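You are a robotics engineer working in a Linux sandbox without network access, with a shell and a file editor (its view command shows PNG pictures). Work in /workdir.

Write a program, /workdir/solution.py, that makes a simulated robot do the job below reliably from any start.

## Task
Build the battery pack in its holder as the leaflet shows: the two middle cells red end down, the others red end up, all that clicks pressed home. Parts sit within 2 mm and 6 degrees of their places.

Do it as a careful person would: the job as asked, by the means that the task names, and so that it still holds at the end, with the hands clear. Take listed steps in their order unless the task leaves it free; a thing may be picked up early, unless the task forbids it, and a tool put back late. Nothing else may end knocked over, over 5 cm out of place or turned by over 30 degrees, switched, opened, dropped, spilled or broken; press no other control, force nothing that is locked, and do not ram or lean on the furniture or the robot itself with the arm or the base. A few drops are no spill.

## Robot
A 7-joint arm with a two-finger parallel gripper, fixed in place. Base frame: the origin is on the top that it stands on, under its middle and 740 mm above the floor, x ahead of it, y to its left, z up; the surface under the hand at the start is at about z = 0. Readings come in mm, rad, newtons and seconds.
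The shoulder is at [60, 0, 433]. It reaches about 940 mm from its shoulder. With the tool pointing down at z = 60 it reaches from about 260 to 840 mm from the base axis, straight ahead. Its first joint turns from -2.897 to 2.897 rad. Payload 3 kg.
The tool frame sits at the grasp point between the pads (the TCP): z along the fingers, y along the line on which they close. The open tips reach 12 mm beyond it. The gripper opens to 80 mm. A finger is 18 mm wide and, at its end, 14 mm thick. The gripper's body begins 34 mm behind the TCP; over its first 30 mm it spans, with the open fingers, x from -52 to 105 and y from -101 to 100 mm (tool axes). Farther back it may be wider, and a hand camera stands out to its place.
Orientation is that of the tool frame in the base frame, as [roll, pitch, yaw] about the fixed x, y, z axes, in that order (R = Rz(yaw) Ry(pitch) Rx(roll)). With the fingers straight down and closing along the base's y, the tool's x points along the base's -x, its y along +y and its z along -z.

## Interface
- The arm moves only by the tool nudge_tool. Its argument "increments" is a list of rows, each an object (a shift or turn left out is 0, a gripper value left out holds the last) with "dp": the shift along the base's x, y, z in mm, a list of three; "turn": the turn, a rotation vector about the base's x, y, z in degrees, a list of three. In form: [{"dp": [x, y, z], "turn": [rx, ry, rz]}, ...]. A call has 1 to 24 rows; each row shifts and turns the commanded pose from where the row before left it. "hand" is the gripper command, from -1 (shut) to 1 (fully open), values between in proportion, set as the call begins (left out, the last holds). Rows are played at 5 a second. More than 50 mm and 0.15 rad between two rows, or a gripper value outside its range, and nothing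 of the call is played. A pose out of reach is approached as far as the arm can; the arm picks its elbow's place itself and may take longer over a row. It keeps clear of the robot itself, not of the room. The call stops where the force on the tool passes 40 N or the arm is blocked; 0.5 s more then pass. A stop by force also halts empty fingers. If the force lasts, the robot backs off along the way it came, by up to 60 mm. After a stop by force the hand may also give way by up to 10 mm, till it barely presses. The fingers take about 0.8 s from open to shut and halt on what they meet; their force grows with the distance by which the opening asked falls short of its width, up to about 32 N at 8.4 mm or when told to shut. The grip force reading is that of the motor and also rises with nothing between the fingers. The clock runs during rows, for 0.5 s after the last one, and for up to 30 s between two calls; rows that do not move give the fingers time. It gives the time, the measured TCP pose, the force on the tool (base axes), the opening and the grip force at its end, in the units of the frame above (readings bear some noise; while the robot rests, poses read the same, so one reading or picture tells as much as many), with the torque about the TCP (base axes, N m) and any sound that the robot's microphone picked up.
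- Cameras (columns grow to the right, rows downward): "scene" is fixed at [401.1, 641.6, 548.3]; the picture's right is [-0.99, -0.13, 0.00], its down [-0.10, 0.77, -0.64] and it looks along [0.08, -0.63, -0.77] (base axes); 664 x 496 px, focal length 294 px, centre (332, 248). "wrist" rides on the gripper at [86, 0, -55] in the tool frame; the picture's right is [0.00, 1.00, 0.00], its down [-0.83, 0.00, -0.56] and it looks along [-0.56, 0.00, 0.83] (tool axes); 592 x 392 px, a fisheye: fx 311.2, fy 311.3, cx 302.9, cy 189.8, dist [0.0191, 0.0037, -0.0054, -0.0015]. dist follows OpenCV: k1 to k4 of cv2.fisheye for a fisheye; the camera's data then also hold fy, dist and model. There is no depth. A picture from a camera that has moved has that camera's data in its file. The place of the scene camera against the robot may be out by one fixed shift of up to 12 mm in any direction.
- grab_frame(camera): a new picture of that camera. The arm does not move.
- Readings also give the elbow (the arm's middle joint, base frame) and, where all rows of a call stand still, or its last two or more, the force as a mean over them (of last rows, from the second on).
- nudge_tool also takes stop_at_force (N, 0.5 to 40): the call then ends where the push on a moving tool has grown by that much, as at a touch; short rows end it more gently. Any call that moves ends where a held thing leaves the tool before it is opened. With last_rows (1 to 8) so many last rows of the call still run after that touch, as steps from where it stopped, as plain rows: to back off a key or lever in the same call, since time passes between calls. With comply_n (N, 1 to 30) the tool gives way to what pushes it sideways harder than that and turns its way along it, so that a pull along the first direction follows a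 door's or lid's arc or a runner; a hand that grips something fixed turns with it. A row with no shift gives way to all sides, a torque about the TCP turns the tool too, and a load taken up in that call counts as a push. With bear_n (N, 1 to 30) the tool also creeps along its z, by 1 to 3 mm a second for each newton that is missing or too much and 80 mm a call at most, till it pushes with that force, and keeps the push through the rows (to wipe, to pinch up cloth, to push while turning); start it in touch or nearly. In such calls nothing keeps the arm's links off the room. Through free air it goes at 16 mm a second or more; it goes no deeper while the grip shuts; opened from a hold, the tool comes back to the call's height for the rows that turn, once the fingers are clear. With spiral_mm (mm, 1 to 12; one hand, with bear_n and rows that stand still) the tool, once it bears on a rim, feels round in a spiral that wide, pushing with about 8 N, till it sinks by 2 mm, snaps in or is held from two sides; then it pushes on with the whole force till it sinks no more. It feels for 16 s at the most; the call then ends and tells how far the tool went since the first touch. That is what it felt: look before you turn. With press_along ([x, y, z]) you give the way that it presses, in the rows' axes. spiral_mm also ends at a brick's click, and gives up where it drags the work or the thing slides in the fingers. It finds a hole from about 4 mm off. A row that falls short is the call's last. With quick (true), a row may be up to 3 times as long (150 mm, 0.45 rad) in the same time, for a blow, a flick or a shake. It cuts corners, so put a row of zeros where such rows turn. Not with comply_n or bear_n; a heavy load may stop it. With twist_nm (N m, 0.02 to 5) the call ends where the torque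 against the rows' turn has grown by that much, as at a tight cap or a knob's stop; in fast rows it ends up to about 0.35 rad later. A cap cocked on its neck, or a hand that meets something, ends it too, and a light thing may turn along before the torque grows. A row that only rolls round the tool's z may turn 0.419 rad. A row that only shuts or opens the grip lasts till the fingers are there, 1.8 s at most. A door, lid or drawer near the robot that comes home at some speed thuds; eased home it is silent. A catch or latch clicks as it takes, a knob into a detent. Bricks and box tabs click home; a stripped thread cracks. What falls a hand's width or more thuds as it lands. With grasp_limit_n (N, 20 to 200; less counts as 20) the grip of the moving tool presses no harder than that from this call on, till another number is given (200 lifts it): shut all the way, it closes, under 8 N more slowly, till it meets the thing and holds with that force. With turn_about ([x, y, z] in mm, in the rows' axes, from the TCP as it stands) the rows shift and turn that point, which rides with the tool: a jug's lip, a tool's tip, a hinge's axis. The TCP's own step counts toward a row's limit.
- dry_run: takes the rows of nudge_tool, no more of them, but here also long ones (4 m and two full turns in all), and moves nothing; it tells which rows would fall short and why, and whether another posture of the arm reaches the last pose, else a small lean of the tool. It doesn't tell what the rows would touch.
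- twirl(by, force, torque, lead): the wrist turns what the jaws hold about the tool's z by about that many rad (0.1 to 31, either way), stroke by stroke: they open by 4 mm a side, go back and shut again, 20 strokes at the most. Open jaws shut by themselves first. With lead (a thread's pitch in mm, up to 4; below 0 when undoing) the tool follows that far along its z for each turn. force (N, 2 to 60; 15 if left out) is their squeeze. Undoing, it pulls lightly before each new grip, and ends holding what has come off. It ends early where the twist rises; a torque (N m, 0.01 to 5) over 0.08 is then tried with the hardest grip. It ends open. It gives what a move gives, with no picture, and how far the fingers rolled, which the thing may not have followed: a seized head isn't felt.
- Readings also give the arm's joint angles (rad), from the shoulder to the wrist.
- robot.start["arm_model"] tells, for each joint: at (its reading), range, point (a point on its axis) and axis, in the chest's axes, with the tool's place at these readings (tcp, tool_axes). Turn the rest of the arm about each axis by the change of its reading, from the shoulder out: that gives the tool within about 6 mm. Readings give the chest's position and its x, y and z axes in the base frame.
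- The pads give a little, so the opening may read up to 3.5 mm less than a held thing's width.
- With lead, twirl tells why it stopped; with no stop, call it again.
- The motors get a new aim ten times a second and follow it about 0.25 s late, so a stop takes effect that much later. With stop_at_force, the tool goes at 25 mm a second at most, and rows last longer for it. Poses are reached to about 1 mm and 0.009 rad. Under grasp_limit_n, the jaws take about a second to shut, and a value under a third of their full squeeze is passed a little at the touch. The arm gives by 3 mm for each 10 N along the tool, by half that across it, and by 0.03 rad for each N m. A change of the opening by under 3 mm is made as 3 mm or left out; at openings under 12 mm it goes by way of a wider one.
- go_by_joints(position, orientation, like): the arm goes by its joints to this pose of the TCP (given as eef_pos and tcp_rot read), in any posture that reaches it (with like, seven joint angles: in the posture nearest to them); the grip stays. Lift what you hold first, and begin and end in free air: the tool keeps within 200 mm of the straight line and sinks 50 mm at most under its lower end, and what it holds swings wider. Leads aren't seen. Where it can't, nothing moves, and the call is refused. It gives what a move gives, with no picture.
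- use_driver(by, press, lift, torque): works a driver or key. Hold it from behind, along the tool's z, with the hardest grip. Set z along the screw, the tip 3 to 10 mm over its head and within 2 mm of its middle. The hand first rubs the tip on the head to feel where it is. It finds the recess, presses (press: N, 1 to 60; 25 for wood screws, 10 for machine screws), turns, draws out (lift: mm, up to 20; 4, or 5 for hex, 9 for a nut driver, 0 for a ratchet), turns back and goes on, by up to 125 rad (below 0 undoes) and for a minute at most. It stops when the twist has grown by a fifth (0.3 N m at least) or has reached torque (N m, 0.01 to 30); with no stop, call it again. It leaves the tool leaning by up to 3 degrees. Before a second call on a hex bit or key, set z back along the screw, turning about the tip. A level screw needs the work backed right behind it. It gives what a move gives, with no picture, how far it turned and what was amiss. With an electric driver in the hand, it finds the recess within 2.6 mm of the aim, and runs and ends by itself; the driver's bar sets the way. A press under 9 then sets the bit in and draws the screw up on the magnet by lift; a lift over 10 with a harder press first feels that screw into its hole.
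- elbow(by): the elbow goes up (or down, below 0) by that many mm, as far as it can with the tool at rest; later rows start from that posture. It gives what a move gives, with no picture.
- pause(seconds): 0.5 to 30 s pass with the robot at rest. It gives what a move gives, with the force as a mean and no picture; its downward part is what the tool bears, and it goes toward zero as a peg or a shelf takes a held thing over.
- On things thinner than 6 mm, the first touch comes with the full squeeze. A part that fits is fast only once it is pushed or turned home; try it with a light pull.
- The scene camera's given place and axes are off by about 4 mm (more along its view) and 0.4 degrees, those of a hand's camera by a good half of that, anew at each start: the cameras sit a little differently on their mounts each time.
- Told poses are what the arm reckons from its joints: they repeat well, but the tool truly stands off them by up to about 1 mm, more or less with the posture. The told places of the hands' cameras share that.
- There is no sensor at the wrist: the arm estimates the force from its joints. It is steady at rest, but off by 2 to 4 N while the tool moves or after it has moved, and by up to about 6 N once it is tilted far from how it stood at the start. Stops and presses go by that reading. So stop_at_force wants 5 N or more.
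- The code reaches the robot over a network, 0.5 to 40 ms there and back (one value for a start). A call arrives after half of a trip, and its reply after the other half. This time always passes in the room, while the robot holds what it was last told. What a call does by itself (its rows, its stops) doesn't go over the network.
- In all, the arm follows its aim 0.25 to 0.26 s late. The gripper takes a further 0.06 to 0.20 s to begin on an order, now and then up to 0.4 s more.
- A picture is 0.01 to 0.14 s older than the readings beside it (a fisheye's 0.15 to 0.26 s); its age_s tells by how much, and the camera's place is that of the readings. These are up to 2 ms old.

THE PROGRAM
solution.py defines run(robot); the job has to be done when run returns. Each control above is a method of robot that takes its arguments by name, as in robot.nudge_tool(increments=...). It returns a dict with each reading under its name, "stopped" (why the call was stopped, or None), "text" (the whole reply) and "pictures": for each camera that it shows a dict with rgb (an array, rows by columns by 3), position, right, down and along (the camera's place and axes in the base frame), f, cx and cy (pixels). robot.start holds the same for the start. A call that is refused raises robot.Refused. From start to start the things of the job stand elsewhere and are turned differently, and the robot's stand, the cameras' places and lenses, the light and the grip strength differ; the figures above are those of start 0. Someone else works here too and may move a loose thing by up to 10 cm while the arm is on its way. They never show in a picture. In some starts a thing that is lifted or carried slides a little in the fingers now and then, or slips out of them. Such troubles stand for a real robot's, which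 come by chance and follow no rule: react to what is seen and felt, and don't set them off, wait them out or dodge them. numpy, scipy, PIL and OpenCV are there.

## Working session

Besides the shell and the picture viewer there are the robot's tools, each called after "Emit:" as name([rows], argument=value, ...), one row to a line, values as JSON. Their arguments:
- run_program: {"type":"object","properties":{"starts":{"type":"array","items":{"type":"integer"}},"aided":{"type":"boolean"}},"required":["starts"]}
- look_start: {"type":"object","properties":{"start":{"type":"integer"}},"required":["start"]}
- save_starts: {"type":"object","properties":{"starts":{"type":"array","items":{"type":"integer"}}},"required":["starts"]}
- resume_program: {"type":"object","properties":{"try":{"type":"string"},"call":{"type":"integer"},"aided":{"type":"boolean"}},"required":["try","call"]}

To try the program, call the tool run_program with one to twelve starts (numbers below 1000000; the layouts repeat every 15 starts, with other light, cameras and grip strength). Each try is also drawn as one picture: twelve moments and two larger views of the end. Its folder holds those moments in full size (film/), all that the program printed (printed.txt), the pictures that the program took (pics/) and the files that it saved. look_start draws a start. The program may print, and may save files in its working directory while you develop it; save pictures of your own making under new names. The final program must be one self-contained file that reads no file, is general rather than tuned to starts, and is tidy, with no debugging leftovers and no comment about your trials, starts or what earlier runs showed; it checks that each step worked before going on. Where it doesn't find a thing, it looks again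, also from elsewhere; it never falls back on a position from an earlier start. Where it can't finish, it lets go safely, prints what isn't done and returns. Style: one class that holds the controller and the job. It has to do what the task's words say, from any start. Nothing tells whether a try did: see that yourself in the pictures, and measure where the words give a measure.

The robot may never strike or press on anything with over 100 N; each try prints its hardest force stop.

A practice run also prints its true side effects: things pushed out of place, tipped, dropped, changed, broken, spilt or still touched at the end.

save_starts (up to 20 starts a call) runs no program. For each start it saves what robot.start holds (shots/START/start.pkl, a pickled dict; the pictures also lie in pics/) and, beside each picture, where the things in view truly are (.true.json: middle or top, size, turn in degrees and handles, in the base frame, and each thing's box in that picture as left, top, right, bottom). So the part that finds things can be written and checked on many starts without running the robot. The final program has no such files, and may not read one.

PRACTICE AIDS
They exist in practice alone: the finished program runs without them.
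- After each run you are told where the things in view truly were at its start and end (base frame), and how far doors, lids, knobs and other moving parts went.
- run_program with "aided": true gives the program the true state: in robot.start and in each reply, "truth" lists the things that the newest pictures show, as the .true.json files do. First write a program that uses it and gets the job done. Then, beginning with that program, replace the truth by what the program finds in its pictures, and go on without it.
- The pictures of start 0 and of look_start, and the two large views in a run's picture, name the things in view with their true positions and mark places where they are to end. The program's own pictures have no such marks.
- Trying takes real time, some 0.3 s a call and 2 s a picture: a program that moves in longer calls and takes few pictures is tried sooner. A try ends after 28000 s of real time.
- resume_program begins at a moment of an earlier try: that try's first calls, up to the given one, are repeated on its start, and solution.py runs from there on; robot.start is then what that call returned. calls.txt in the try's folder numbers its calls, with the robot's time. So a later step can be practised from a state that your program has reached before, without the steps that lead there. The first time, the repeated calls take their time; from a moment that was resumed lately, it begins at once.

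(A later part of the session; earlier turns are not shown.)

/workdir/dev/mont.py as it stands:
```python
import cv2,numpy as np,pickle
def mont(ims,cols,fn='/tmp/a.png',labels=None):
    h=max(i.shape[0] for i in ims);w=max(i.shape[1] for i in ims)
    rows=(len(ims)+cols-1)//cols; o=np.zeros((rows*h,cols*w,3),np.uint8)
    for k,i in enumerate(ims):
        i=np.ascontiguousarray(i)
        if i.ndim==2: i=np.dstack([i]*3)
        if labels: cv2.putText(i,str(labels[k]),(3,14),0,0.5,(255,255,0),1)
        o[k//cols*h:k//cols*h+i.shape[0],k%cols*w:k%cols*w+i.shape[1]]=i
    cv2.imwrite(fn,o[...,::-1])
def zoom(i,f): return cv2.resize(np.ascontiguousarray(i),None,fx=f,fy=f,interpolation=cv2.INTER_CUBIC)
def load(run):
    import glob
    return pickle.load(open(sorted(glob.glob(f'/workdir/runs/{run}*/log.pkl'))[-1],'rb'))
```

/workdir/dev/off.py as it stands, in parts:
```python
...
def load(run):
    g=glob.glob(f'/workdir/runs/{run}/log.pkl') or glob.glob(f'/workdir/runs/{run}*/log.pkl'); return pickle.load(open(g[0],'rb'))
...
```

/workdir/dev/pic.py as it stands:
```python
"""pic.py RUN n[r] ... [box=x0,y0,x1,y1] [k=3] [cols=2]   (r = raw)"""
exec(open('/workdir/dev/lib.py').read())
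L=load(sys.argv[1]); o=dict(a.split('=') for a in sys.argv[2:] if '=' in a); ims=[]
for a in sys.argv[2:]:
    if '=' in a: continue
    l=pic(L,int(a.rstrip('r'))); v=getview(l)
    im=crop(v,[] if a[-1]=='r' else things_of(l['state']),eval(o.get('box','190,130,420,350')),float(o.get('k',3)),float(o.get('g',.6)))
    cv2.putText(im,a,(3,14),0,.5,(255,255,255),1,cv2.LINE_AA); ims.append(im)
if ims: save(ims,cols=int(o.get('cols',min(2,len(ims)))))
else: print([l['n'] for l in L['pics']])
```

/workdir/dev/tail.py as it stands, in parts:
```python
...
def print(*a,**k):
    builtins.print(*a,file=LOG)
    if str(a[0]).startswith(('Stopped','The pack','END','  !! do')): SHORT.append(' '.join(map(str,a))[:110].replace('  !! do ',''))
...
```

```bash
cd /workdir && for s in 30 33 36 38 39 43; do echo == $s; grep -n -i -E "trouble|missed|slipped|no longer|stopped|would not|met some" runs/025_start$s/log.txt | cut -c1-170 | head -40; done
```

```text
== 30
62:      361 nudge_tool {} [437.1 338.6  82. ] F [ 0.4 -1.  -0.5] w 0.0 stopped in row 3: the held thing left th 
63:  !! pick the cell slipped out of the fingers
64:  !! do the cell slipped out of the fingers
127:  !! insert the upper spacer slipped out of the fingers
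128:  !! do the upper spacer slipped out of the fingers
171:  !! pick the fingers missed the insulating plate
172:  !! do the fingers missed the insulating plate
176:      777 nudge_tool {'hand': np.float64(-1.0)} [423.7 357.2  15.1] F [ 2.  -2.8 -0.1] w 64.0 stopped in row 1: the force on the tool  
200:  !! pick the fingers missed the insulating plate
201:  !! do the fingers missed the insulating plate
206:      891 nudge_tool {'hand': np.float64(-1.0)} [469.7 293.3  15.1] F [ 3.6 -1.4 -0.9] w 0.0 stopped in row 3: the held thing left th 
207:  !! pick the fingers missed the insulating plate
208:  !! do the fingers missed the insulating plate
283:  !! insert the lid slipped out of the fingers
284:  !! do the lid slipped out of the fingers
== 33
10:  !! pick the fingers met something on the way to the fuse
127:  !! pick the upper spacer is no longer where it was
128:  !! do the upper spacer is no longer where it was
172:      821 nudge_tool {} [453.5 355.5  28.4] F [ 0.1 -1.   0.2] w 20.6 stopped in row 2: the held thing left th 
173:  !! pick the insulating plate slipped out of the fingers
174:  !! do the insulating plate slipped out of the fingers
179:      842 nudge_tool {'hand': np.float64(-1.0)} [453.4 355.5  14.8] F [ 0.4 -2.4 -0.2] w 54.8 stopped in row 1: the force on the tool  
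180:  !! pick the fingers missed the insulating plate
181:  !! do the fingers missed the insulating plate
185:      860 nudge_tool {} [454.  355.2  26.2] F [-0.3 -1.8 -1.1] w 8.4 stopped in row 2: the held thing left th 
186:  !! pick the insulating plate slipped out of the fingers
187:  !! do the insulating plate slipped out of the fingers
192:      904 nudge_tool {'hand': np.float64(-1.0)} [453.7 354.3  14.9] F [-1.2 -1.5  1.9] w 0.0 stopped in row 1: the force on the tool  
193:  !! pick the fingers missed the insulating plate
194:  !! do the fingers missed the insulating plate
198:      922 nudge_tool {} [454.6 356.4  28.5] F [ 2.2 -1.6 -0.2] w 19.1 stopped in row 2: the held thing left th 
199:  !! pick the insulating plate slipped out of the fingers
200:  !! do the insulating plate slipped out of the fingers
205:      944 nudge_tool {} [455.1 356.4  27.5] F [-0.2 -1.7 -1.1] w 0.0 stopped in row 2: the held thing left th 
206:  !! pick the insulating plate slipped out of the fingers
207:  !! do the insulating plate slipped out of the fingers
236:      1111 nudge_tool {'hand': np.float64(-0.6799999999999999)} [450.   71.5  13.7] F [ 0.4 -1.6  0.4] w 10.5 stopped in row 3: the held thing left th 
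237:  !! pick the fingers missed the cap
238:  !! do the fingers missed the cap
244:  !! pick the fingers missed the fuse
245:  !! do the fingers missed the fuse
251:      1150 nudge_tool {} [479.5  47.3  27.6] F [ 0.6 -1.3 -0.9] w 0.0 stopped in row 2: the held thing left th 
252:  !! pick the fuse slipped out of the fingers
253:  !! do the fuse slipped out of the fingers
260:  !! pick the fingers missed the fuse
261:  !! do the fingers missed the fuse
268:      1216 nudge_tool {} [480.2  50.5  28.9] F [-0.3 -0.8 -0.1] w 0.0 stopped in row 2: the held thing left th 
269:  !! pick the fuse slipped out of the fingers
270:  !! do the fuse slipped out of the fingers
277:      1239 nudge_tool {} [482.7  53.9  27.9] F [-0.3 -0.9 -0.9] w 0.0 stopped in row 2: the held thing left th 
278:  !! pick the fuse slipped out of the fingers
279:  !! do the fuse slipped out of the fingers
286:  !! pick the fingers missed the fuse
287:  !! do the fingers missed the fuse
293:      1306 nudge_tool {} [482.1  56.1  27. ] F [ 0.8 -2.1 -1.7] w 0.0 stopped in row 2: the held thing left th 
== 36
213:  !! pick the fuse is no longer where it was
214:  !! do the fuse is no longer where it was
218:  !! pick the fuse is no longer where it was
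219:  !! do the fuse is no longer where it was
223:  !! pick the fingers missed the fuse
224:  !! do the fingers missed the fuse
229:  !! pick the fingers missed the fuse
230:  !! do the fingers missed the fuse
234:  !! pick the fingers missed the fuse
235:  !! do the fingers missed the fuse
261:      1199 nudge_tool {'hand': np.float64(-1.0)} [199.9  95.   26.3] F [ 0.6 -0.6  1. ] w 16.1 stopped in row 1: the force on the tool  
320:      1521 nudge_tool {'hand': np.float64(-0.6799999999999999)} [748.4  66.   15.2] F [ 0.6 -0.3  1.7] w 10.1 stopped in row 3: the held thing left th 
321:  !! pick the fingers missed the cap
322:  !! do the fingers missed the cap
== 38
16:      121 nudge_tool {'bear_n': 10, 'spiral_mm': 3, 'press_along': [0, 0, -1]} [ 427.1 -279.    30.7] F [1.1 0.1 0.2] w 72.8 stopped in row 3: it sank and bears agai 
171:      781 nudge_tool {} [ 358.8 -439.    28.7] F [ 0.5 -0.2 -1. ] w 4.0 stopped in row 2: the held thing left th 
172:  !! pick the insulating plate slipped out of the fingers
173:  !! do the insulating plate slipped out of the fingers
178:      802 nudge_tool {'hand': np.float64(-1.0)} [ 358.2 -439.8   15.4] F [-0.2  0.   2.1] w 19.2 stopped in row 2: the force on the tool  
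179:  !! pick the fingers missed the insulating plate
180:  !! do the fingers missed the insulating plate
184:  !! pick the fingers missed the insulating plate
185:  !! do the fingers missed the insulating plate
190:  !! pick the fingers missed the insulating plate
191:  !! do the fingers missed the insulating plate
195:  !! pick the fingers missed the insulating plate
196:  !! do the fingers missed the insulating plate
200:      901 nudge_tool {} [ 356.1 -424.1   29.1] F [0.2 0.8 0.8] w 0.0 stopped in row 2: the held thing left th 
201:  !! pick the insulating plate slipped out of the fingers
202:  !! do the insulating plate slipped out of the fingers
293:      1346 nudge_tool {'hand': np.float64(-0.6799999999999999)} [ 475.2 -210.5   17.9] F [ 0.2 -1.6  0.3] w 13.3 stopped in row 3: the held thing left th 
== 39
16:  !! pick the fingers missed the foot
17:  !! do the fingers missed the foot
221:  !! put_down the sleeve slipped out of the fingers
222:  !! do the sleeve slipped out of the fingers
261:      1240 nudge_tool {'hand': np.float64(-0.6799999999999999)} [ 533.4 -371.2   16.6] F [1.  1.9 2.6] w 12.7 stopped in row 3: the held thing left th 
== 43
259:      1215 nudge_tool {'hand': np.float64(-0.6799999999999999)} [ 574.9 -323.9   15.9] F [-0.8  1.6  0.9] w 9.8 stopped in row 3: the held thing left th 
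260:  !! pick the fingers missed the cap
261:  !! do the fingers missed the cap
```

```bash
cd /workdir && sed -n 165,212p runs/025_start33/log.txt | cut -c1-190; echo; sed -n 166,208p runs/025_start38/log.txt | cut -c1-190
```

```text
  plan_insertion@785 w 48 gap 6 tcp(part) [ 0.  -0.  13.8] tilt 0 cam +0 -> [550. 195.  86.] up [ 0. -0.  1.] 
  plan_insertion@785 w 48 gap 6 tcp(part) [ 0.  -0.  13.8] tilt 0 cam +0 -> [550. 195.  86.] up [ 0. -0.  1.] 
  plan_shift@785 w 48 gap 6 tcp(part) [ 2.7 -0.  11.6] tilt 15 cam -15 -> [453. 355.   3.] up [ 0. -0.  1.] 
  pick@785 w 47.5 off [0.3 0.  0.5] [ 0.1 -0.  -0. ] 
    hold@800 still 0.89 [-0.4  0.  -0.2] [-0.3 -0.2 -0.1] | slid 0.89 [-0.4 -0.  -0.2] [-0.3 -0.3 -0.1] | true [-1.1 -0.4 -0.5] 
  locate@804 insulating plate c=[453.  355.3   1.3] up=[-0.  0.  1.] yaw -54.6 truth d=[ 0.   0.3 -0.7] yaw -55.0 tilt 0 
  plan_insertion@812 w 48 gap 6 tcp(part) [ 0.  -0.  13.5] tilt 0 cam -0 -> [550. 195.  86.] up [ 0. -0.  1.] 
      821 nudge_tool {} [453.5 355.5  28.4] F [ 0.1 -1.   0.2] w 20.6 stopped in row 2: the held thing left th 
  !! pick the insulating plate slipped out of the fingers
  !! do the insulating plate slipped out of the fingers
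=== do 11 insulating plate call 822 t 1198
  search@822 insulating plate c=[452.9 355.4   2.6] up=[-0. -0.  1.] yaw -54.4 truth d=[-0.1 -0.6  0.6] yaw -54.0 tilt 0 
  locate@822 insulating plate c=[452.9 355.6   1.1] up=[-0. -0.  1.] yaw -54.4 truth d=[-0.1 -0.4 -0.9] yaw -54.0 tilt 0 [5s]
  plan_insertion@834 w 66 gap 6 tcp(part) [-0.  -0.  13.6] tilt 0 cam +0 -> [550. 195.  86.] up [ 0. -0.  1.] 
      842 nudge_tool {'hand': np.float64(-1.0)} [453.4 355.5  14.8] F [ 0.4 -2.4 -0.2] w 54.8 stopped in row 1: the force on the tool  
  !! pick the fingers missed the insulating plate
  !! do the fingers missed the insulating plate
=== do 11 insulating plate call 845 t 1230
  locate@845 insulating plate c=[453.5 354.9   1.1] up=[-0. -0.  1.] yaw -54.1 truth d=[-0.5 -0.1 -0.9] yaw -54.0 tilt 0 
  plan_insertion@851 w 66 gap 6 tcp(part) [-0.  -0.  13.6] tilt 0 cam +0 -> [550. 195.  86.] up [ 0. -0.  1.] 
      860 nudge_tool {} [454.  355.2  26.2] F [-0.3 -1.8 -1.1] w 8.4 stopped in row 2: the held thing left th 
  !! pick the insulating plate slipped out of the fingers
  !! do the insulating plate slipped out of the fingers
  survey@861 missing [] [8s]
=== do 11 insulating plate call 889 t 1282
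  locate@889 insulating plate c=[453.4 354.7   1.4] up=[-0.  0.  1.] yaw -54.7 truth d=[-0.6 -0.3 -0.6] yaw -55.0 tilt 0 
  plan_insertion@896 w 48 gap 6 tcp(part) [-0.   0.  13.3] tilt 0 cam +0 -> [550. 195.  86.] up [ 0. -0.  1.] 
      904 nudge_tool {'hand': np.float64(-1.0)} [453.7 354.3  14.9] F [-1.2 -1.5  1.9] w 0.0 stopped in row 1: the force on the tool  
  !! pick the fingers missed the insulating plate
  !! do the fingers missed the insulating plate
=== do 11 insulating plate call 907 t 1311
  locate@907 insulating plate c=[454.9 355.9   1.4] up=[-0. -0.  1.] yaw -54.3 truth d=[-0.1 -0.1 -0.6] yaw -54.0 tilt 0 
  plan_insertion@913 w 48 gap 6 tcp(part) [-0.   0.  13.3] tilt 0 cam +0 -> [550. 195.  86.] up [ 0. -0.  1.] 
      922 nudge_tool {} [454.6 356.4  28.5] F [ 2.2 -1.6 -0.2] w 19.1 stopped in row 2: the held thing left th 
  !! pick the insulating plate slipped out of the fingers
  !! do the insulating plate slipped out of the fingers
=== do 11 insulating plate call 923 t 1333
  search@923 insulating plate c=[455.4 355.6   2.2] up=[ 0. -0.  1.] yaw -54.2 truth d=[-0.6 -0.4  0.2] yaw -54.0 tilt 0 
  locate@923 insulating plate c=[455.4 355.8   1.4] up=[-0. -0.  1.] yaw -54.1 truth d=[-0.6 -0.2 -0.6] yaw -54.0 tilt 0 
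  plan_insertion@935 w 66 gap 6 tcp(part) [ 0.   0.  13.3] tilt 0 cam -0 -> [550. 195.  86.] up [ 0. -0.  1.] 
      944 nudge_tool {} [455.1 356.4  27.5] F [-0.2 -1.7 -1.1] w 0.0 stopped in row 2: the held thing left th 
  !! pick the insulating plate slipped out of the fingers
  !! do the insulating plate slipped out of the fingers
  survey@945 missing [] [5s]
=== do 11 insulating plate call 973 t 1394
  locate@973 insulating plate c=[458.6 351.9   1.5] up=[-0.  0.  1.] yaw -54.1 truth d=[-0.4 -0.1 -0.5] yaw -54.0 tilt 0 
  plan_insertion@980 w 48 gap 6 tcp(part) [-0.   0.  13.2] tilt 0 cam +0 -> [550. 195.  86.] up [ 0. -0.  1.] 
  pick@980 w 47.5 off [-0.2 -0.   0. ] [-0.  -0.1 -0.1] 

  plan_shift@745 w 48 gap 6 tcp(part) [ 4.4 -0.  12.1] tilt 23 cam -23 -> [ 360. -438.    4.] up [ 0. -0.  1.] 
  pick@745 w 47.4 off [-0.6 -0.   0.1] [-0.1  0.   0. ] 
    hold@760 still 0.84 [-0.2 -0.3  0. ] [-0.   0.3 -0.2] | slid 0.93 [-1.  -0.3  0.7] [-0.   0.  -0.1] | true [-0.5  0.3  0.8] SLID
  locate@764 insulating plate c=[ 359.1 -438.2    2.4] up=[-0. -0.  1.] yaw -153.2 truth d=[ 0.1 -0.2  0.4] yaw -153.0 tilt 0 
  plan_insertion@772 w 66 gap 6 tcp(part) [-0.  -0.  13.3] tilt 0 cam +0 -> [ 428. -279.   87.] up [-0. -0.  1.] 
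      781 nudge_tool {} [ 358.8 -439.    28.7] F [ 0.5 -0.2 -1. ] w 4.0 stopped in row 2: the held thing left th 
  !! pick the insulating plate slipped out of the fingers
  !! do the insulating plate slipped out of the fingers
=== do 11 insulating plate call 782 t 1095
  search@782 insulating plate c=[ 358.9 -438.     2.7] up=[ 0. -0.  1.] yaw -153.3 truth d=[-0.1  0.   0.7] yaw -153.0 tilt 0 
  locate@782 insulating plate c=[ 358.8 -438.1    2.4] up=[-0. -0.  1.] yaw -153.4 truth d=[-0.2 -0.1  0.4] yaw -153.0 tilt 0 [4s]
  plan_insertion@794 w 66 gap 6 tcp(part) [-0.  -0.  13.3] tilt 0 cam +0 -> [ 428. -279.   87.] up [-0. -0.  1.] 
      802 nudge_tool {'hand': np.float64(-1.0)} [ 358.2 -439.8   15.4] F [-0.2  0.   2.1] w 19.2 stopped in row 2: the force on the tool  
  !! pick the fingers missed the insulating plate
  !! do the fingers missed the insulating plate
=== do 11 insulating plate call 805 t 1128
  locate@805 insulating plate c=[ 361.3 -437.3    2.3] up=[ 0. -0.  1.] yaw -153.3 truth d=[ 0.3 -0.3  0.3] yaw -154.0 tilt 0 
  plan_insertion@811 w 48 gap 6 tcp(part) [-0.   0.  13.4] tilt 0 cam -0 -> [ 428. -279.   87.] up [-0. -0.  1.] 
  !! pick the fingers missed the insulating plate
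  !! do the fingers missed the insulating plate
  survey@822 missing [] 
=== do 11 insulating plate call 850 t 1181
  locate@850 insulating plate c=[ 360.2 -434.6    2.2] up=[0. 0. 1.] yaw -153.6 truth d=[0.2 0.4 0.2] yaw -154.0 tilt 0 
  plan_insertion@857 w 48 gap 6 tcp(part) [-0.   0.  13.4] tilt 0 cam -0 -> [ 428. -279.   87.] up [-0. -0.  1.] 
  !! pick the fingers missed the insulating plate
  !! do the fingers missed the insulating plate
=== do 11 insulating plate call 869 t 1212
  locate@869 insulating plate c=[ 358.6 -431.3    2.2] up=[ 0. -0.  1.] yaw -153.8 truth d=[ 0.6 -0.3  0.2] yaw -154.0 tilt 0 
  plan_insertion@875 w 48 gap 6 tcp(part) [ 0.  -0.  13.5] tilt 0 cam +0 -> [ 428. -279.   87.] up [-0. -0.  1.] 
  !! pick the fingers missed the insulating plate
  !! do the fingers missed the insulating plate
=== do 11 insulating plate call 886 t 1236
  locate@886 insulating plate c=[ 356.  -423.7    2.3] up=[ 0. -0.  1.] yaw -152.2 truth d=[-0.   0.3  0.3] yaw -152.0 tilt 0 
  plan_insertion@892 w 66 gap 6 tcp(part) [-0.  -0.  13.4] tilt 0 cam +0 -> [ 428. -279.   87.] up [-0. -0.  1.] 
      901 nudge_tool {} [ 356.1 -424.1   29.1] F [0.2 0.8 0.8] w 0.0 stopped in row 2: the held thing left th 
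  !! pick the insulating plate slipped out of the fingers
  !! do the insulating plate slipped out of the fingers
  survey@902 missing [] [6s]
=== do 11 insulating plate call 930 t 1288
  locate@930 insulating plate c=[ 356.  -423.2    2.3] up=[ 0. -0.  1.] yaw -152.4 truth d=[ 0.  -0.2  0.3] yaw -153.0 tilt 0 
  plan_insertion@938 w 66 gap 6 tcp(part) [-0.  -0.  13.3] tilt 0 cam +0 -> [ 428. -279.   87.] up [-0. -0.  1.] 
  pick@938 w 65.4 off [ 0.2 -0.  -0.2] [-0.1 -0.1 -0. ] 
    hold@951 still 0.79 [ 0.3 -0.1  0.3] [ 0.   0.3 -0.1] | slid 0.80 [ 0.1 -0.1  0.4] [-0.   0.3 -0.2] | true [0.9 0.  0.9] 
```

```bash
cd /workdir && cat > /tmp/t.py <<'E'
import pickle,sys
for s in (30,33,36,38,39,43):
    L=pickle.load(open(f'/workdir/runs/025_start{s}/log.pkl','rb'))
    for n,name,k,r in L['calls']:
        st=r.get('stopped')
        if st and 'changed by' not in st and 'left the tool' not in st and 'sank' not in st: print(s,n,name,{a:b for a,b in k.items() if a not in('increments','position','like','orientation')},st[:150])
E
timeout 100 python /tmp/t.py
```

```text
30 777 nudge_tool {'hand': np.float64(-1.0)} stopped in row 1: the force on the tool passed its limit at 40 N (the readings are from after the stop); the commanded pose is now the measured one
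33 842 nudge_tool {'hand': np.float64(-1.0)} stopped in row 1: the force on the tool passed its limit at 40 N (the readings are from after the stop); the commanded pose is now the measured one
33 904 nudge_tool {'hand': np.float64(-1.0)} stopped in row 1: the force on the tool passed its limit at 60 N (the readings are from after the stop); the commanded pose is now the measured one
36 1199 nudge_tool {'hand': np.float64(-1.0)} stopped in row 1: the force on the tool passed its limit at 40 N (the readings are from after the stop); the commanded pose is now the measured one
38 802 nudge_tool {'hand': np.float64(-1.0)} stopped in row 2: the force on the tool passed its limit at 53 N (the readings are from after the stop); the commanded pose is now the measured one
```

```bash
cd /workdir && for s in 30 33 36 38 39 43; do echo == $s; awk '/=== do 11/{c++} c==1' runs/025_start$s/log.txt | sed '/=== do 12/,$d' | cut -c1-170 | head -14; done
```

```text
== 30
=== do 11 insulating plate call 716 t 1024
  locate@716 insulating plate c=[813.  277.3  17.5] up=[-0. -0.  1.] yaw 174.2 truth d=[-1.   0.3 -0.5] yaw 174.0 tilt 0 
  plan_insertion@724 w 48 gap 6 tcp(part) [ 0.  -0.  13.8] tilt 0 cam +0 -> [549. 195.  86.] up [ 0. -0.  1.] 
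  plan_insertion@724 w 66 gap 6 tcp(part) [-0.  -0.  13.8] tilt 0 cam -0 -> [549. 195.  86.] up [ 0. -0.  1.] 
  plan_shift@724 w 48 gap 6 tcp(part) [ 2.7 -0.  11.6] tilt 15 cam -15 -> [421. 356.   4.] up [ 0. -0.  1.] 
  pick@724 w 47.2 off [0.5 0.  0. ] [ 0.1  0.  -0.1] 
    hold@739 still 0.92 [-0.4  0.3 -0.1] [0.3 0.1 0. ] | slid 0.92 [-0.6  0.3  0.1] [0.3 0.1 0.1] | true [ 0.4 -0.7  0.7] 
  locate@743 insulating plate c=[422.  355.8   2.2] up=[-0.  0.  1.] yaw -37.7 truth d=[-0.  -0.2  0.2] yaw -38.0 tilt 0 
  plan_insertion@750 w 48 gap 6 tcp(part) [ 0.  -0.  13.3] tilt 0 cam -0 -> [549. 195.  86.] up [ 0. -0.  1.] 
  !! pick the fingers missed the insulating plate
  !! do the fingers missed the insulating plate
== 33
=== do 11 insulating plate call 778 t 1136
  locate@778 insulating plate c=[811.8 287.2  17. ] up=[-0.  0.  1.] yaw -168.2 truth d=[-0.2  0.2 -1. ] yaw -168.0 tilt 0 
  plan_insertion@785 w 48 gap 6 tcp(part) [ 0.  -0.  13.8] tilt 0 cam +0 -> [550. 195.  86.] up [ 0. -0.  1.] 
  plan_insertion@785 w 48 gap 6 tcp(part) [ 0.  -0.  13.8] tilt 0 cam +0 -> [550. 195.  86.] up [ 0. -0.  1.] 
  plan_shift@785 w 48 gap 6 tcp(part) [ 2.7 -0.  11.6] tilt 15 cam -15 -> [453. 355.   3.] up [ 0. -0.  1.] 
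  pick@785 w 47.5 off [0.3 0.  0.5] [ 0.1 -0.  -0. ] 
    hold@800 still 0.89 [-0.4  0.  -0.2] [-0.3 -0.2 -0.1] | slid 0.89 [-0.4 -0.  -0.2] [-0.3 -0.3 -0.1] | true [-1.1 -0.4 -0.5] 
  locate@804 insulating plate c=[453.  355.3   1.3] up=[-0.  0.  1.] yaw -54.6 truth d=[ 0.   0.3 -0.7] yaw -55.0 tilt 0 
  plan_insertion@812 w 48 gap 6 tcp(part) [ 0.  -0.  13.5] tilt 0 cam -0 -> [550. 195.  86.] up [ 0. -0.  1.] 
      821 nudge_tool {} [453.5 355.5  28.4] F [ 0.1 -1.   0.2] w 20.6 stopped in row 2: the held thing left th 
  !! pick the insulating plate slipped out of the fingers
  !! do the insulating plate slipped out of the fingers
== 36
=== do 11 insulating plate call 802 t 1095
  locate@802 insulating plate c=[228.1  -6.2  17.5] up=[ 0. -0.  1.] yaw 3.3 truth d=[ 0.1  0.8 -0.5] yaw 3.0 tilt 0 
  plan_insertion@810 w 66 gap 6 tcp(part) [ 0.   0.  13.8] tilt 0 cam -0 -> [500.  56.  86.] up [-0. -0.  1.] 
  plan_insertion@810 w 66 gap 6 tcp(part) [ 0.   0.  13.8] tilt 0 cam -0 -> [500.  56.  86.] up [-0. -0.  1.] 
  plan_shift@810 w 48 gap 6 tcp(part) [ 5.9 -0.  11.7] tilt 30 cam +30 -> [ 532. -104.    4.] up [ 0. -0.  1.] 
  pick@810 w 47.2 off [-0.4  0.   0.4] [0.1 0.1 0. ] 
    hold@826 still 0.96 [0.1 0.3 0. ] [ 0.  -0.  -0.2] | slid 0.96 [ 0.1  0.3 -0. ] [-0.1  0.  -0.3] | true [-0.6 -0.3 -0.7] 
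  locate@830 insulating plate c=[ 531.8 -103.6    1.3] up=[0. 0. 1.] yaw -105.4 truth d=[-0.2  0.4 -0.7] yaw -105.0 tilt 0 
  plan_insertion@836 w 66 gap 6 tcp(part) [-0.  -0.  13.3] tilt 0 cam -0 -> [500.  56.  86.] up [-0. -0.  1.] 
  pick@836 w 65.1 off [ 0.3 -0.   0.4] [-0.1 -0.1  0.1] 
    hold@849 still 0.88 [-0.2  0.3 -0. ] [ 0.1  0.3 -0.1] | slid 0.89 [-0.4  0.3  0.2] [ 0.   0.2 -0.2] | true [ 1.1  0.2 -0.1] 
    base [-0.4  1.6  0.2] 0.1
    hold@852 still 0.87 [0.  0.1 0.1] [ 0.  -0.1 -0. ] | slid 0.87 [-0.1  0.   0.2] [ 0.  -0.2 -0. ] | true [ 0.6 -0.5 -0.4] 
    base [-0.3  0.9  0.3] -0.2
== 38
=== do 11 insulating plate call 737 t 1034
  locate@737 insulating plate c=[ 199.  -142.1   18.7] up=[-0.  0.  1.] yaw -44.8 truth d=[ 0.  -0.1  0.7] yaw -45.0 tilt 0 
  plan_insertion@745 w 66 gap 6 tcp(part) [ 0.   0.  13.8] tilt 0 cam -0 -> [ 428. -279.   87.] up [-0. -0.  1.] 
  plan_insertion@745 w 66 gap 6 tcp(part) [ 0.   0.  13.8] tilt 0 cam -0 -> [ 428. -279.   87.] up [-0. -0.  1.] 
  plan_shift@745 w 48 gap 6 tcp(part) [ 4.4 -0.  12.1] tilt 23 cam -23 -> [ 360. -438.    4.] up [ 0. -0.  1.] 
  pick@745 w 47.4 off [-0.6 -0.   0.1] [-0.1  0.   0. ] 
    hold@760 still 0.84 [-0.2 -0.3  0. ] [-0.   0.3 -0.2] | slid 0.93 [-1.  -0.3  0.7] [-0.   0.  -0.1] | true [-0.5  0.3  0.8] SLID
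  locate@764 insulating plate c=[ 359.1 -438.2    2.4] up=[-0. -0.  1.] yaw -153.2 truth d=[ 0.1 -0.2  0.4] yaw -153.0 tilt 0 
  plan_insertion@772 w 66 gap 6 tcp(part) [-0.  -0.  13.3] tilt 0 cam +0 -> [ 428. -279.   87.] up [-0. -0.  1.] 
      781 nudge_tool {} [ 358.8 -439.    28.7] F [ 0.5 -0.2 -1. ] w 4.0 stopped in row 2: the held thing left th 
  !! pick the insulating plate slipped out of the fingers
  !! do the insulating plate slipped out of the fingers
== 39
=== do 11 insulating plate call 767 t 1066
  locate@767 insulating plate c=[ 774.3 -279.9   17.8] up=[0. 0. 1.] yaw 127.5 truth d=[ 0.3  0.1 -0.2] yaw 127.0 tilt 0 
  plan_insertion@774 w 48 gap 6 tcp(part) [ 0.  -0.  12.2] tilt 0 cam +0 -> [ 527. -251.   86.] up [-0. -0.  1.] 
  pick@774 w 47.2 off [-0.3 -0.   0.6] [-0.2  0.1  0.1] 
    hold@789 still 0.82 [-0.3  0.  -0.2] [-0.1  0.1 -0.2] | slid 0.82 [-0.4  0.  -0.1] [-0.2  0.1 -0.2] | true [-0.2  0.5 -0.1] 
    base [-0.4 -0.6 -0. ] -0.2
    hold@792 still 0.85 [ 0.1 -0.   0.1] [-0.2 -0.2  0. ] | slid 0.85 [ 0.1 -0.   0.1] [-0.2 -0.2  0. ] | true [-0.1 -0.2  0.8] 
    base [ 0.1 -0.6 -0.1] 0.2
    sunk@794 [0.1 0.3 2.1] F [1.5 2.8 0.5]
    inspect@802 q 0.79 [ 0.1 -0.8  0. ] [ 0.1 -0.6  0.4]  d=[-0.2 -0.9  0.9] yaw 135.0 tilt 0
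    pressed@826 [-0.2  0.3 -0.8] F [ 0.9  0.2 32.1]
== 43
=== do 11 insulating plate call 829 t 1141
  locate@829 insulating plate c=[ 216.5 -171.7   17.7] up=[-0. -0.  1.] yaw -57.9 truth d=[ 0.5  0.3 -0.3] yaw -58.0 tilt 0 
  plan_insertion@842 w 66 gap 6 tcp(part) [-0.  -0.  13.8] tilt 0 cam -0 -> [ 428. -278.   86.] up [ 0. -0.  1.] 
  plan_insertion@842 w 66 gap 6 tcp(part) [-0.  -0.  13.8] tilt 0 cam -0 -> [ 428. -278.   86.] up [ 0. -0.  1.] 
  plan_shift@842 w 48 gap 6 tcp(part) [ 2.7 -0.  11.6] tilt 15 cam -15 -> [ 338. -415.    3.] up [ 0. -0.  1.] 
  pick@842 w 47.2 off [0.4 0.  0. ] [ 0.1  0.1 -0.3] 
    hold@859 still 0.90 [-0.3 -0.3 -0.1] [-0.1 -0.1  0. ] | slid 0.90 [-0.4 -0.3 -0.1] [-0.1 -0.2  0. ] | true [ 2.  -0.4 -0.5] 
  locate@863 insulating plate c=[ 337.  -414.9    1.4] up=[-0.  0.  1.] yaw -138.6 truth d=[ 1.   1.1 -0.6] yaw -139.0 tilt 0 
  plan_insertion@870 w 66 gap 6 tcp(part) [-0.  -0.  13.3] tilt 0 cam -0 -> [ 428. -278.   86.] up [ 0. -0.  1.] 
  pick@870 w 64.8 off [-0.1  0.  -0.3] [ 0.2  0.1 -0.1] 
    hold@883 still 0.86 [-0.1 -0.3 -0. ] [-0.3  0.4 -0. ] | slid 0.87 [-0.2 -0.2  0.1] [-0.3  0.4 -0.1] | true [ 0.7 -0.2  0.2] 
    base [-0.3  0.7  0.3] -0.2
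    hold@886 still 0.91 [-0.   0.1  0.1] [ 0.1 -0.1 -0.1] | slid 0.91 [-0.2  0.1  0.2] [ 0.1 -0.2 -0.2] | true [1.4 0.1 0.1] 
    base [-0.3  0.6  0.2] -0.2
```

```bash
cd /workdir && cat dev/lib.py; cat dev/map.py; timeout 60 python dev/pic.py 025_start33
```

```text
import sys,time,glob,pickle; sys.path.insert(0,'/workdir/dev')
from mont import *
for f in sorted(glob.glob('/workdir/src/[0-8]*.py')): exec(compile(open(f).read(),f,'exec'))
np.set_printoptions(precision=2,suppress=True,linewidth=200)
NM={'pack foot':'foot','lower cell spacer':'lower spacer','lithium cell':'cell','upper cell spacer':'upper spacer','wide bus plate':'wide bus plate','narrow bus plate':'narrow bus plate','insulating plate':'insulating plate','protection board':'board','red fuse':'fuse','charge indicator':'indicator','pack sleeve':'sleeve','pack lid':'lid'}
HOLD={0:(551,197,180),1:(502,57,0),3:(548,197,180),6:(402,55,0),8:(433,-280,-45),13:(424,-280,-45),5:(525,-253,135)}
def flat(x,y,yaw,z=0): return pose(turn(Z,yaw),[x,y,z])
def mkview(l,mount=np.eye(4),gains=np.ones(3)): return make_view(l['pic'],mount,gains,(hand_shape(round(l['w']),round(l['w'])),pose(l['R'],l['p'])))
def draw(view,shape,T,z=200,r=None,others=[],label=None,pad=6):
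    e=model_edges(shape,T,view,others); c=project(view,apply(T,shape.middle)); r=r or int(shape.radius*311/norm(apply(T,shape.middle)-view.T[:3,3]))+pad
    k=z/(2*r)
    im=cv2.warpAffine(view.rgb.astype('uint8'),np.array([[k,0,-k*(c[0]-r)],[0,k,-k*(c[1]-r)]]),(int(z),int(z)),flags=cv2.INTER_CUBIC); im=(255*(im/255.)**.7).astype('uint8')
    for p,pl in zip(e.pixel,e.plain): cv2.circle(im,tuple(((p-c+r)*k*16).astype(int)),6,(255,255,0) if pl else (255,0,255),-1,cv2.LINE_AA,4)
    if label: cv2.putText(im,label,(2,12),0,.42,(255,255,255),1,cv2.LINE_AA)
    return im
def overlay(view,things):
    im=(255*(view.rgb/255.)**.7).astype('uint8')
    for sh,T in things:
        e=model_edges(sh,T,view,[])
        for p in e.pixel[~e.plain]: cv2.circle(im,tuple((p*16).astype(int)),4,(255,0,255),-1,cv2.LINE_AA,4)
    return im
def load(run): return pickle.load(open(glob.glob(f'/workdir/runs/{run}*/log.pkl')[0],'rb'))
def getview(l,mount=None,gains=None):
    l=dict(l); l['pic']=dict(l['pic']); l['pic']['rgb']=cv2.imdecode(l['pic']['rgb'],1)
    return mkview(l,l['state']['mount'] if mount is None else mount,l['state'].get('gains',np.ones(3)) if gains is None else gains)
def pic(L,n): return [l for l in L['pics'] if l['n']==n][0]
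def things_of(S): return [(SHAPES[t['name']],t['T']) for t in S['things'] if t['T'] is not None]
def crop(view,things,box=(190,130,420,350),k=3,gamma=.6):
    x0,y0,x1,y1=box
    im=cv2.resize(view.rgb[y0:y1,x0:x1].astype('uint8'),None,fx=k,fy=k,interpolation=cv2.INTER_CUBIC); im=(255*(im/255.)**gamma).astype('uint8')
    for i,(sh,T) in enumerate(things):
        if sh.radius>130: continue
        e=model_edges(sh,T,view,things[:i]+things[i+1:])
        for p,pl in zip(e.pixel,e.plain): cv2.circle(im,tuple((((p-[x0,y0]+.5)*k-.5)*16).astype(int)),8,(255,255,0) if pl else (255,0,255),-1,cv2.LINE_AA,4)
    return im
def save(ims,path='/tmp/a.png',cols=2):
    ims=list(ims)+[ims[0]*0]*(-len(ims)%cols)
    cv2.imwrite(path,np.vstack([np.hstack(ims[i:i+cols]) for i in range(0,len(ims),cols)])[...,::-1])
"""map.py N.. : top views of surveyed layouts (or fail states fN) in the base frame"""
import sys; args=sys.argv[1:]; sys.argv=['x']
exec(open('/workdir/dev/sim.py').read())
o=dict(a.split('=') for a in args if '=' in a); ims=[]
for a in args:
    if '=' in a: continue
    a,_,nm=a.partition(':'); b=make(int(a.lstrip('f')))
    if a[0]=='f': restore(b,pickle.load(open('/tmp/fail%s.pkl'%a[1:],'rb')))
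    c=b.named(nm)[0].T[:3,3] if nm else b.holder.T[:3,3]; R=float(o.get('r',150 if nm else 480)); N=int(o.get('n',600)); im=np.full((N,N,3),40,'uint8')
    for t in sorted(b.known(),key=lambda t:t.T[2,3]):
        P=apply(t.T,t.shape.skin); P=P[np.argsort(P[:,2])]; col=cv2.applyColorMap(np.clip(P[:,2]*5,0,255).astype('uint8'),cv2.COLORMAP_JET)[:,0,::-1]
        for p,k in zip(((P-c)[:,:2]*[1,-1]/R+1)*N/2,col): cv2.circle(im,(int(p[0]),int(p[1])),1,k.tolist(),-1)
        p=((t.T[:3,3]-c)[:2]*[1,-1]/R+1)*N/2; cv2.putText(im,t.name[:5],(int(p[0]),int(p[1])-12),0,.4,(255,255,255),1)
    cv2.putText(im,'%s %s'%(a,c.round()),(3,14),0,.5,(255,255,255),1); ims.append(im)
save(ims,cols=min(2,len(ims)))
[4, 7, 10, 13, 17, 21, 25, 29, 33, 37, 42, 46, 49, 52, 55, 58, 61, 65, 69, 72, 75, 78, 82, 85, 88, 91, 94, 97, 100, 103, 106, 109, 112, 116, 120, 126, 134, 140, 144, 148, 155, 159, 163, 173, 182, 185, 189, 198, 201, 208, 211, 222, 226, 230, 239, 242, 250, 253, 275, 278, 284, 295, 302, 305, 312, 326, 336, 340, 344, 352, 355, 362, 365, 368, 371, 377, 388, 395, 398, 405, 419, 429, 433, 437, 447, 450, 457, 460, 463, 466, 470, 480, 483, 490, 493, 496, 502, 506, 516, 519, 526, 529, 532, 535, 539, 549, 552, 559, 562, 566, 569, 573, 584, 592, 595, 599, 609, 612, 619, 622, 626, 630, 635, 639, 643, 646, 649, 652, 656, 662, 672, 675, 683, 686, 699, 702, 706, 715, 718, 725, 728, 748, 752, 756, 765, 768, 775, 778, 782, 785, 789, 800, 809, 812, 816, 825, 828, 831, 834, 838, 848, 851, 855, 865, 868, 872, 875, 879, 883, 886, 889, 893, 896, 900, 910, 913, 917, 926, 929, 932, 935, 939, 949, 952, 955, 958, 962, 965, 969, 973, 977, 980, 984, 994, 997, 1004, 1008, 1034, 1038, 1043, 1052, 1055, 1062, 1065, 1090, 1094, 1097, 1101, 1107, 1117, 1121, 1127, 1137, 1141, 1145, 1156, 1160, 1163, 1166, 1169, 1172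, 1175, 1179, 1183, 1187, 1192, 1202, 1206, 1211, 1220, 1223, 1226, 1230, 1234, 1245, 1249, 1252, 1255, 1258, 1261, 1264, 1268, 1272, 1276, 1281, 1291, 1295, 1301]
```

```bash
cd /workdir && sed -n 195,272p runs/025_start36/log.txt | cut -c1-175
```

```text
    base [ 0.6  0.7 -0.1] -0.4
    sunk@907 [ 0.6 -0.4 -0.2] F [-2.8  0.2  6.5]
    inspect@915 q 0.61 [ 0.4  0.2 -0. ] [ 1.5  0.1 -0.2]  d=[ 0.  -0.2 -0.6] yaw 0.0 tilt 0
    pressed@929 [0.1 0.3 0.7] F [-4.6 -1.2 31.2]
=== do 13 fuse call 931 t 1257
  locate@931 fuse c=[677.1  56.6   2.2] up=[1. 0. 0.] yaw 102.6 truth d=[ 0.1  1.6 -0.8] yaw -171.0 tilt 90 
  plan_insertion@938 w 19 gap 6 tcp(part) [13.8 -0.  16.7] tilt 30 cam -30 -> [476.  56.  92.] up [-0. -0.  1.] 
  pick@938 w 17.8 off [ 0.1 -0.  -0.2] [ 0.  -0.1 -0.1] 
    hold@955 still 0.31 [ 0.2 -0.2  0.1] [ 0.2  0.  -0.2] | slid 0.69 [-3.7 -0.1  1.3] [ 2.1  2.7 -1.3] | true [-1.5 -0.7 -2.1] SLID
    base [-0.1  1.1 -0. ] 0.1
    hold@958 still 0.78 [0.5 0.4 0.4] [ 0.1 -0.  -0.1] | slid 0.78 [ 3.4  0.2 -2. ] [ 0.1  1.4 -0.1] | true [ 2.4 -0.6 -3.4] 
    base [0.1 1.2 0. ] -0.1
    sunk@960 [ 0.3 -0.2  3.2] F [0.2 0.  2.3]
    pushed@972 [ 0.4 -0.3 -3.9] F [ 1.6  0.  25. ]
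    inspect@982 q 0.11 [ 0.4 -1.3  2.2] [ 0.5 -1.4 -0.4]  d=[-9.4  0.8  0.3] yaw 0.0 tilt 82
  locate@982 fuse c=[487.6  56.9 101. ] up=[ 0. -0.  1.] yaw -135.8 truth d=[ 2.6  1.9 -0. ] yaw 0.0 tilt 82 
  locate@988 fuse c=[488.5  56.1  97.5] up=[-0. -0.  1.] yaw 36.5 truth d=[ 3.5  1.1 -3.5] yaw 0.0 tilt 82 
  plan_insertion@994 w 5 gap 6 tcp(part) [ 0.   0.  24.9] tilt 0 cam -0 -> [476.  56.  92.] up [-0. -0.  1.] 
  !! pick the fuse is no longer where it was
  !! do the fuse is no longer where it was
=== do 13 fuse call 999 t 1342
  locate@999 fuse c=[489.4  55.6  98.9] up=[ 0.23 -0.41  0.88] yaw 38.9 truth d=[ 4.4  0.6 -2.1] yaw 0.0 tilt 82 
  plan_insertion@1005 w 5 gap 6 tcp(part) [-0.  -3.8 26.5] tilt 16 cam +9 -> [476.  56.  92.] up [-0. -0.  1.] 
  !! pick the fuse is no longer where it was
  !! do the fuse is no longer where it was
=== do 13 fuse call 1010 t 1357
  locate@1010 fuse c=[484.6  54.9 104.4] up=[ 0.41 -0.15  0.9 ] yaw -161.6 truth d=[-0.4 -0.1  3.4] yaw 0.0 tilt 82 
  plan_insertion@1017 w 19 gap 6 tcp(part) [ 0.  -0.  21.4] tilt 26 cam +24 -> [476.  56.  92.] up [0. 0. 1.] 
  !! pick the fingers missed the fuse
  !! do the fingers missed the fuse
  survey@1028 missing [] [13s]
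=== do 13 fuse call 1053 t 1406
  locate@1053 fuse c=[487.2  71.4  94. ] up=[1. 0. 0.] yaw 144.9 truth d=[ 0.2  0.4 -0. ] yaw -31.0 tilt 90 
  plan_shift@1060 w 24 gap 6 tcp(part) [14.2 -5.8 13. ] tilt 30 cam +30 -> [494. 193.   2.] up [1. 0. 0.] 
  !! pick the fingers missed the fuse
  !! do the fingers missed the fuse
=== do 13 fuse call 1071 t 1447
  locate@1071 fuse c=[487.5  69.4  93.9] up=[1. 0. 0.] yaw -166.6 truth d=[-0.5  0.4 -0.1] yaw -26.0 tilt 90 
  plan_shift@1077 w 24 gap 6 tcp(part) [14.2 -5.7 13.1] tilt 30 cam +30 -> [495. 192.   2.] up [1. 0. 0.] 
  !! pick the fingers missed the fuse
  !! do the fingers missed the fuse
=== do 13 fuse call 1089 t 1475
  locate@1089 fuse c=[490.3  71.   94. ] up=[ 1. -0.  0.] yaw -164.0 truth d=[-0.7  1.   0. ] yaw -18.0 tilt 90 [6s]
  plan_shift@1095 w 22 gap 2 tcp(part) [13.8 -5.3 10.6] tilt 22 cam +22 -> [506. 206.   2.] up [ 1. -0.  0.] 
  pick@1095 w 10.8 off [-0.1 -0.   0. ] [-0.2 -0.  -0.1] 
    hold@1111 still 0.15 [-0.1  0.2 -0.1] [-0.   0.   0.1] | slid 0.26 [-1.  -0.7  3.7] [0.1 2.3 0. ] | true [1.6 2.7 1. ] SLID
  locate@1115 fuse c=[501.8 203.    2.3] up=[ 1. -0. -0.] yaw -157.5 truth d=[-0.2  1.  -0.7] yaw -149.0 tilt 90 
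  plan_insertion@1121 w 19 gap 6 tcp(part) [14.3 -0.  17. ] tilt 30 cam -30 -> [476.  56.  92.] up [-0. -0.  1.] 
  plan_insertion@1121 w 19 gap 6 tcp(part) [14.3 -0.  17. ] tilt 30 cam -30 -> [476.  56.  92.] up [-0. -0.  1.] 
  plan_shift@1121 w 19 gap 6 tcp(part) [10.8 -0.  12.2] tilt 0 cam +0 -> [491. 197.   2.] up [ 1. -0. -0.] 
  pick@1121 w 17.8 off [-0.4 -0.   0.1] [-0.   0.   0.1] 
    hold@1137 still 0.86 [-0.1  0.2 -0. ] [ 0.1  0.4 -0. ] | slid 0.89 [ 0.2  0.2 -0.5] [ 0.1  3.8 -0.1] | true [ 0.2 -0.6 -0.2] 
  locate@1141 fuse c=[500.  199.8   2.3] up=[1. 0. 0.] yaw 155.3 truth d=[ 0.   0.8 -0.7] yaw 20.0 tilt 90 
  plan_insertion@1147 w 19 gap 6 tcp(part) [13.7 -0.  16.6] tilt 30 cam -30 -> [476.  56.  92.] up [-0. -0.  1.] 
  pick@1147 w 17.8 off [ 0.6 -0.   0. ] [-0.1  0.1 -0.1] 
    hold@1163 still 0.73 [-0.3  0.  -0.2] [-0. -0.  0.] | slid 0.75 [-1.9  0.2  1.2] [ 0.  -0.8  0. ] | true [-0.6 -1.2 -0.2] 
    base [-1.1 -0.6 -0. ] 0.5
    hold@1166 still 0.77 [-0.   0.1 -0. ] [ 0.  -0.1 -0. ] | slid 0.81 [-1.1  0.2  0.8] [ 0.1 -1.1 -0. ] | true [-0.6 -1.2  0.4] 
    base [-1.1 -0.6  0. ] 0.1
    sunk@1168 [0.8 0.4 5.6] F [-0.2 -1.5  4.3]
      1173 nudge_tool {} [489.1  55.  109.3] F [ 1.3 -0.7  8.7] w 17.8  heard: snap
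    pushed@1173 [1.  0.1 0.8] F [ 1.3 -0.7  8.7]
    inspect@1183 q 0.80 [-0.4 -1.3  0.1] [1.6 1.9 2.8]  d=[ 0.6  1.8 -0.7] yaw -179.0 tilt 1
=== do 14 indicator call 1183 t 1609
  locate@1183 indicator c=[194.5  95.    6.9] up=[-0.  0.  1.] yaw 40.5 truth d=[-0.5 -0.  -0.1] yaw 41.0 tilt 0 
  plan_shift@1190 w 22 gap 6 tcp(part) [ 4.7 -4.  26. ] tilt 30 cam +30 -> [484. 200.  -0.] up [-0.  0.  1.] 
      1199 nudge_tool {'hand': np.float64(-1.0)} [199.9  95.   26.3] F [ 0.6 -0.6  1. ] w 16.1 stopped in row 1: the force on the tool  
  pick@1190 w 16.1 off [-1.1 -0.1 -0.3] [-0.1 -0.1 -0.1] 
    hold@1207 still 0.09 [-0.2 -0.  -0.1] [-0.  0.  0.] | slid 0.09 [ 0.5 -0.1 -0.9] [-0.  -0.1  0. ] | true [-49.2 306.4   7.2] 
  survey@1223 missing [] [28s]
  search@1217 indicator c=[192.4  98.5  10.2] up=[ 0. -0. -1.] yaw -120.3 truth d=[ 0.4 -0.5  3.2] yaw 60.0 tilt 0 [31s]
  locate@1211 indicator c=[192.2  98.5   6.8] up=[ 0. -0.  1.] yaw -121.0 truth d=[ 0.2 -0.5 -0.2] yaw 60.0 tilt 0 [40s]
  plan_insertion@1258 w 23 gap 6 tcp(part) [-0.   0.  17.4] tilt 0 cam -0 -> [506.  56.  90.] up [-0. -0.  1.] 
  plan_insertion@1258 w 23 gap 6 tcp(part) [-0.   0.  17.4] tilt 0 cam -0 -> [506.  56.  90.] up [-0. -0.  1.] 
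  plan_shift@1258 w 12 gap 6 tcp(part) [ 0.   9.  18.7] tilt 38 cam +38 -> [500. 200.  -0.] up [-0.  0.  1.] 
  pick@1258 w 11.2 off [ 0.1 -0.1 -0.6] [-0.2 -0.1  0. ] 
    hold@1276 still 0.94 [0.2 0.2 0.1] [ 0.1  0.1 -0.1] | slid 0.93 [ 1.   0.2 -0.3] [ 0.1  1.6 -0.1] | true [1.1 0.4 0.8] 
  locate@1280 indicator c=[500.1 200.1   6.8] up=[-0.  0.  1.] yaw -115.2 truth d=[ 0.1  1.1 -0.2] yaw -115.0 tilt 0 
```

```bash
cd /workdir && sed -n '3,20p;230,262p' runs/025_start33/log.txt | cut -c1-175
```

```text
  survey@65 missing [] [8s]
  locate@112 fuse c=[453.5  68.5  13.7] up=[ 1. -0.  0.] yaw 140.5 truth d=[-0.5  0.5 -0.3] yaw -54.0 tilt 90 
  plan_shift@120 w 19 gap 6 tcp(part) [10.5 -0.  12.2] tilt 0 cam +0 -> [475.  58.   3.] up [ 1. -0.  0.] 
  pick@120 w 17.8 off [-0.1 -0.   0.2] [-0.  -0.1 -0.2] 
    hold@134 still 0.93 [-0.1  0.  -0. ] [0.  0.3 0. ] | slid 0.93 [-0.6  0.   0.4] [-0.   0.7  0. ] | true [-1.  -0.3  0.6] 
  locate@137 fuse c=[469.8  51.8   2.3] up=[ 1. -0. -0.] yaw -164.7 truth d=[-0.2 -0.2 -0.7] yaw 52.0 tilt 90 
  plan_shift@144 w 19 gap 6 tcp(part) [11.5 -0.  12.2] tilt 0 cam -0 -> [475.  59.   2.] up [ 1. -0.  0.] 
  !! pick the fingers met something on the way to the fuse
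  locate@152 board c=[413.9 287.3  15.1] up=[ 0.09 -0.07  0.99] yaw -148.4 truth d=[-0.1 -0.7  0.1] yaw -148.0 tilt 6 
  plan_shift@159 w 4 gap 6 tcp(part) [ 5.6 -0.  16.3] tilt 7 cam +4 -> [310. 275.  -0.] up [-0. -0.  1.] 
  pick@159 w 3.8 off [ 0.4 -0.1 -0.2] [-0.2 -0.1 -0. ] 
    hold@173 still 0.75 [-0.2 -0.  -0.2] [ 0.  -0.2  0. ] | slid 0.76 [-0.2 -0.  -0.2] [ 0.1 -0.4  0. ] | true [ 0.3  0.3 -0.2] 
=== do 0 foot call 177 t 260
  locate@177 foot c=[429.3 285.8   5.3] up=[-0. -0.  1.] yaw 76.1 truth d=[-0.7 -0.2 -0.7] yaw 76.0 tilt 0 
  plan_insertion@185 w 74 gap 6 tcp(part) [ 0.   0.  20.3] tilt 0 cam -0 -> [550. 195.  10.] up [-0.  0.  1.] 
  pick@185 w 72.9 off [ 0.1 -0.  -0.1] [-0.  -0.2 -0.1] 
    hold@198 still 0.77 [-0.1 -0.   0. ] [-0.  0. -0.] | slid 0.83 [-0.5 -0.   0.3] [-0.1  0.1  0.1] | true [-0.3  0.2  0. ] 
    base [ 0.2  0.1 -0. ] -0.0
    pressed@1083 [-0.5 -0.2  0.4] F [ 0.  -1.2 34.1]
=== do 13 fuse call 1085 t 1539
  locate@1085 fuse c=[470.1  51.9   2.2] up=[ 1. -0. -0.] yaw -129.5 truth d=[ 0.1 -0.1 -0.8] yaw 52.0 tilt 90 
  plan_shift@1094 w 19 gap 6 tcp(part) [10.9 -0.  12.2] tilt 0 cam -0 -> [432. 331.   2.] up [ 1. -0.  0.] 
  locate@1094 cap c=[450.2  71.5   5. ] up=[ 0. -0.  1.] yaw 180.0 
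  plan_shift@1101 w 16 gap 6 tcp(part) [-0.  0. 14.] tilt 0 cam -0 -> [421. 339.  -0.] up [-0.  0.  1.] 
      1111 nudge_tool {'hand': np.float64(-0.6799999999999999)} [450.   71.5  13.7] F [ 0.4 -1.6  0.4] w 10.5 stopped in row 3: the held thing left th 
  !! pick the fingers missed the cap
  !! do the fingers missed the cap
=== do 13 fuse call 1114 t 1580
  locate@1114 fuse c=[469.8  51.8   2.3] up=[ 1. -0. -0.] yaw -144.3 truth d=[-0.2 -0.2 -0.7] yaw 52.0 tilt 90 
  plan_insertion@1121 w 19 gap 6 tcp(part) [14.3 -0.  17. ] tilt 30 cam -30 -> [574. 195.  92.] up [-0.  0.  1.] 
  plan_insertion@1121 w 19 gap 6 tcp(part) [14.3 -0.  17. ] tilt 30 cam -30 -> [574. 195.  92.] up [-0.  0.  1.] 
  plan_shift@1121 w 12 gap 6 tcp(part) [ 12.7 -12.7  12.2] tilt 15 cam -15 -> [404. 282.   2.] up [ 1. -0.  0.] 
  !! pick the fingers missed the fuse
  !! do the fingers missed the fuse
=== do 13 fuse call 1134 t 1609
  locate@1134 fuse c=[471.9  57.2   2.3] up=[ 1. -0. -0.] yaw -145.5 truth d=[-0.1  0.2 -0.7] yaw 54.0 tilt 90 
  plan_insertion@1141 w 19 gap 6 tcp(part) [14.3 -0.  17. ] tilt 30 cam -30 -> [574. 195.  92.] up [-0.  0.  1.] 
  plan_insertion@1141 w 19 gap 6 tcp(part) [14.3 -0.  17. ] tilt 30 cam -30 -> [574. 195.  92.] up [-0.  0.  1.] 
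  plan_shift@1141 w 12 gap 6 tcp(part) [ 12.8 -12.7  12.2] tilt 15 cam +15 -> [431. 333.   2.] up [ 1. -0.  0.] 
      1150 nudge_tool {} [479.5  47.3  27.6] F [ 0.6 -1.3 -0.9] w 0.0 stopped in row 2: the held thing left th 
  !! pick the fuse slipped out of the fingers
  !! do the fuse slipped out of the fingers
  survey@1151 missing [] [18s]
=== do 13 fuse call 1179 t 1664
  locate@1179 fuse c=[471.5  57.7   2.3] up=[-1.  0. -0.] yaw 45.5 truth d=[-0.5 -0.3 -0.7] yaw 58.0 tilt 90 
  plan_insertion@1187 w 19 gap 6 tcp(part) [-14.3   0.   17. ] tilt 30 cam -30 -> [574. 195.  92.] up [ 0. -0.  1.] 
  plan_insertion@1187 w 19 gap 6 tcp(part) [-14.3   0.   17. ] tilt 30 cam -30 -> [574. 195.  92.] up [ 0. -0.  1.] 
  plan_shift@1187 w 12 gap 6 tcp(part) [-12.8  12.7  12.2] tilt 15 cam +15 -> [398. 333.   2.] up [-1.  0.  0.] 
  !! pick the fingers missed the fuse
  !! do the fingers missed the fuse
=== do 13 fuse call 1199 t 1701
```

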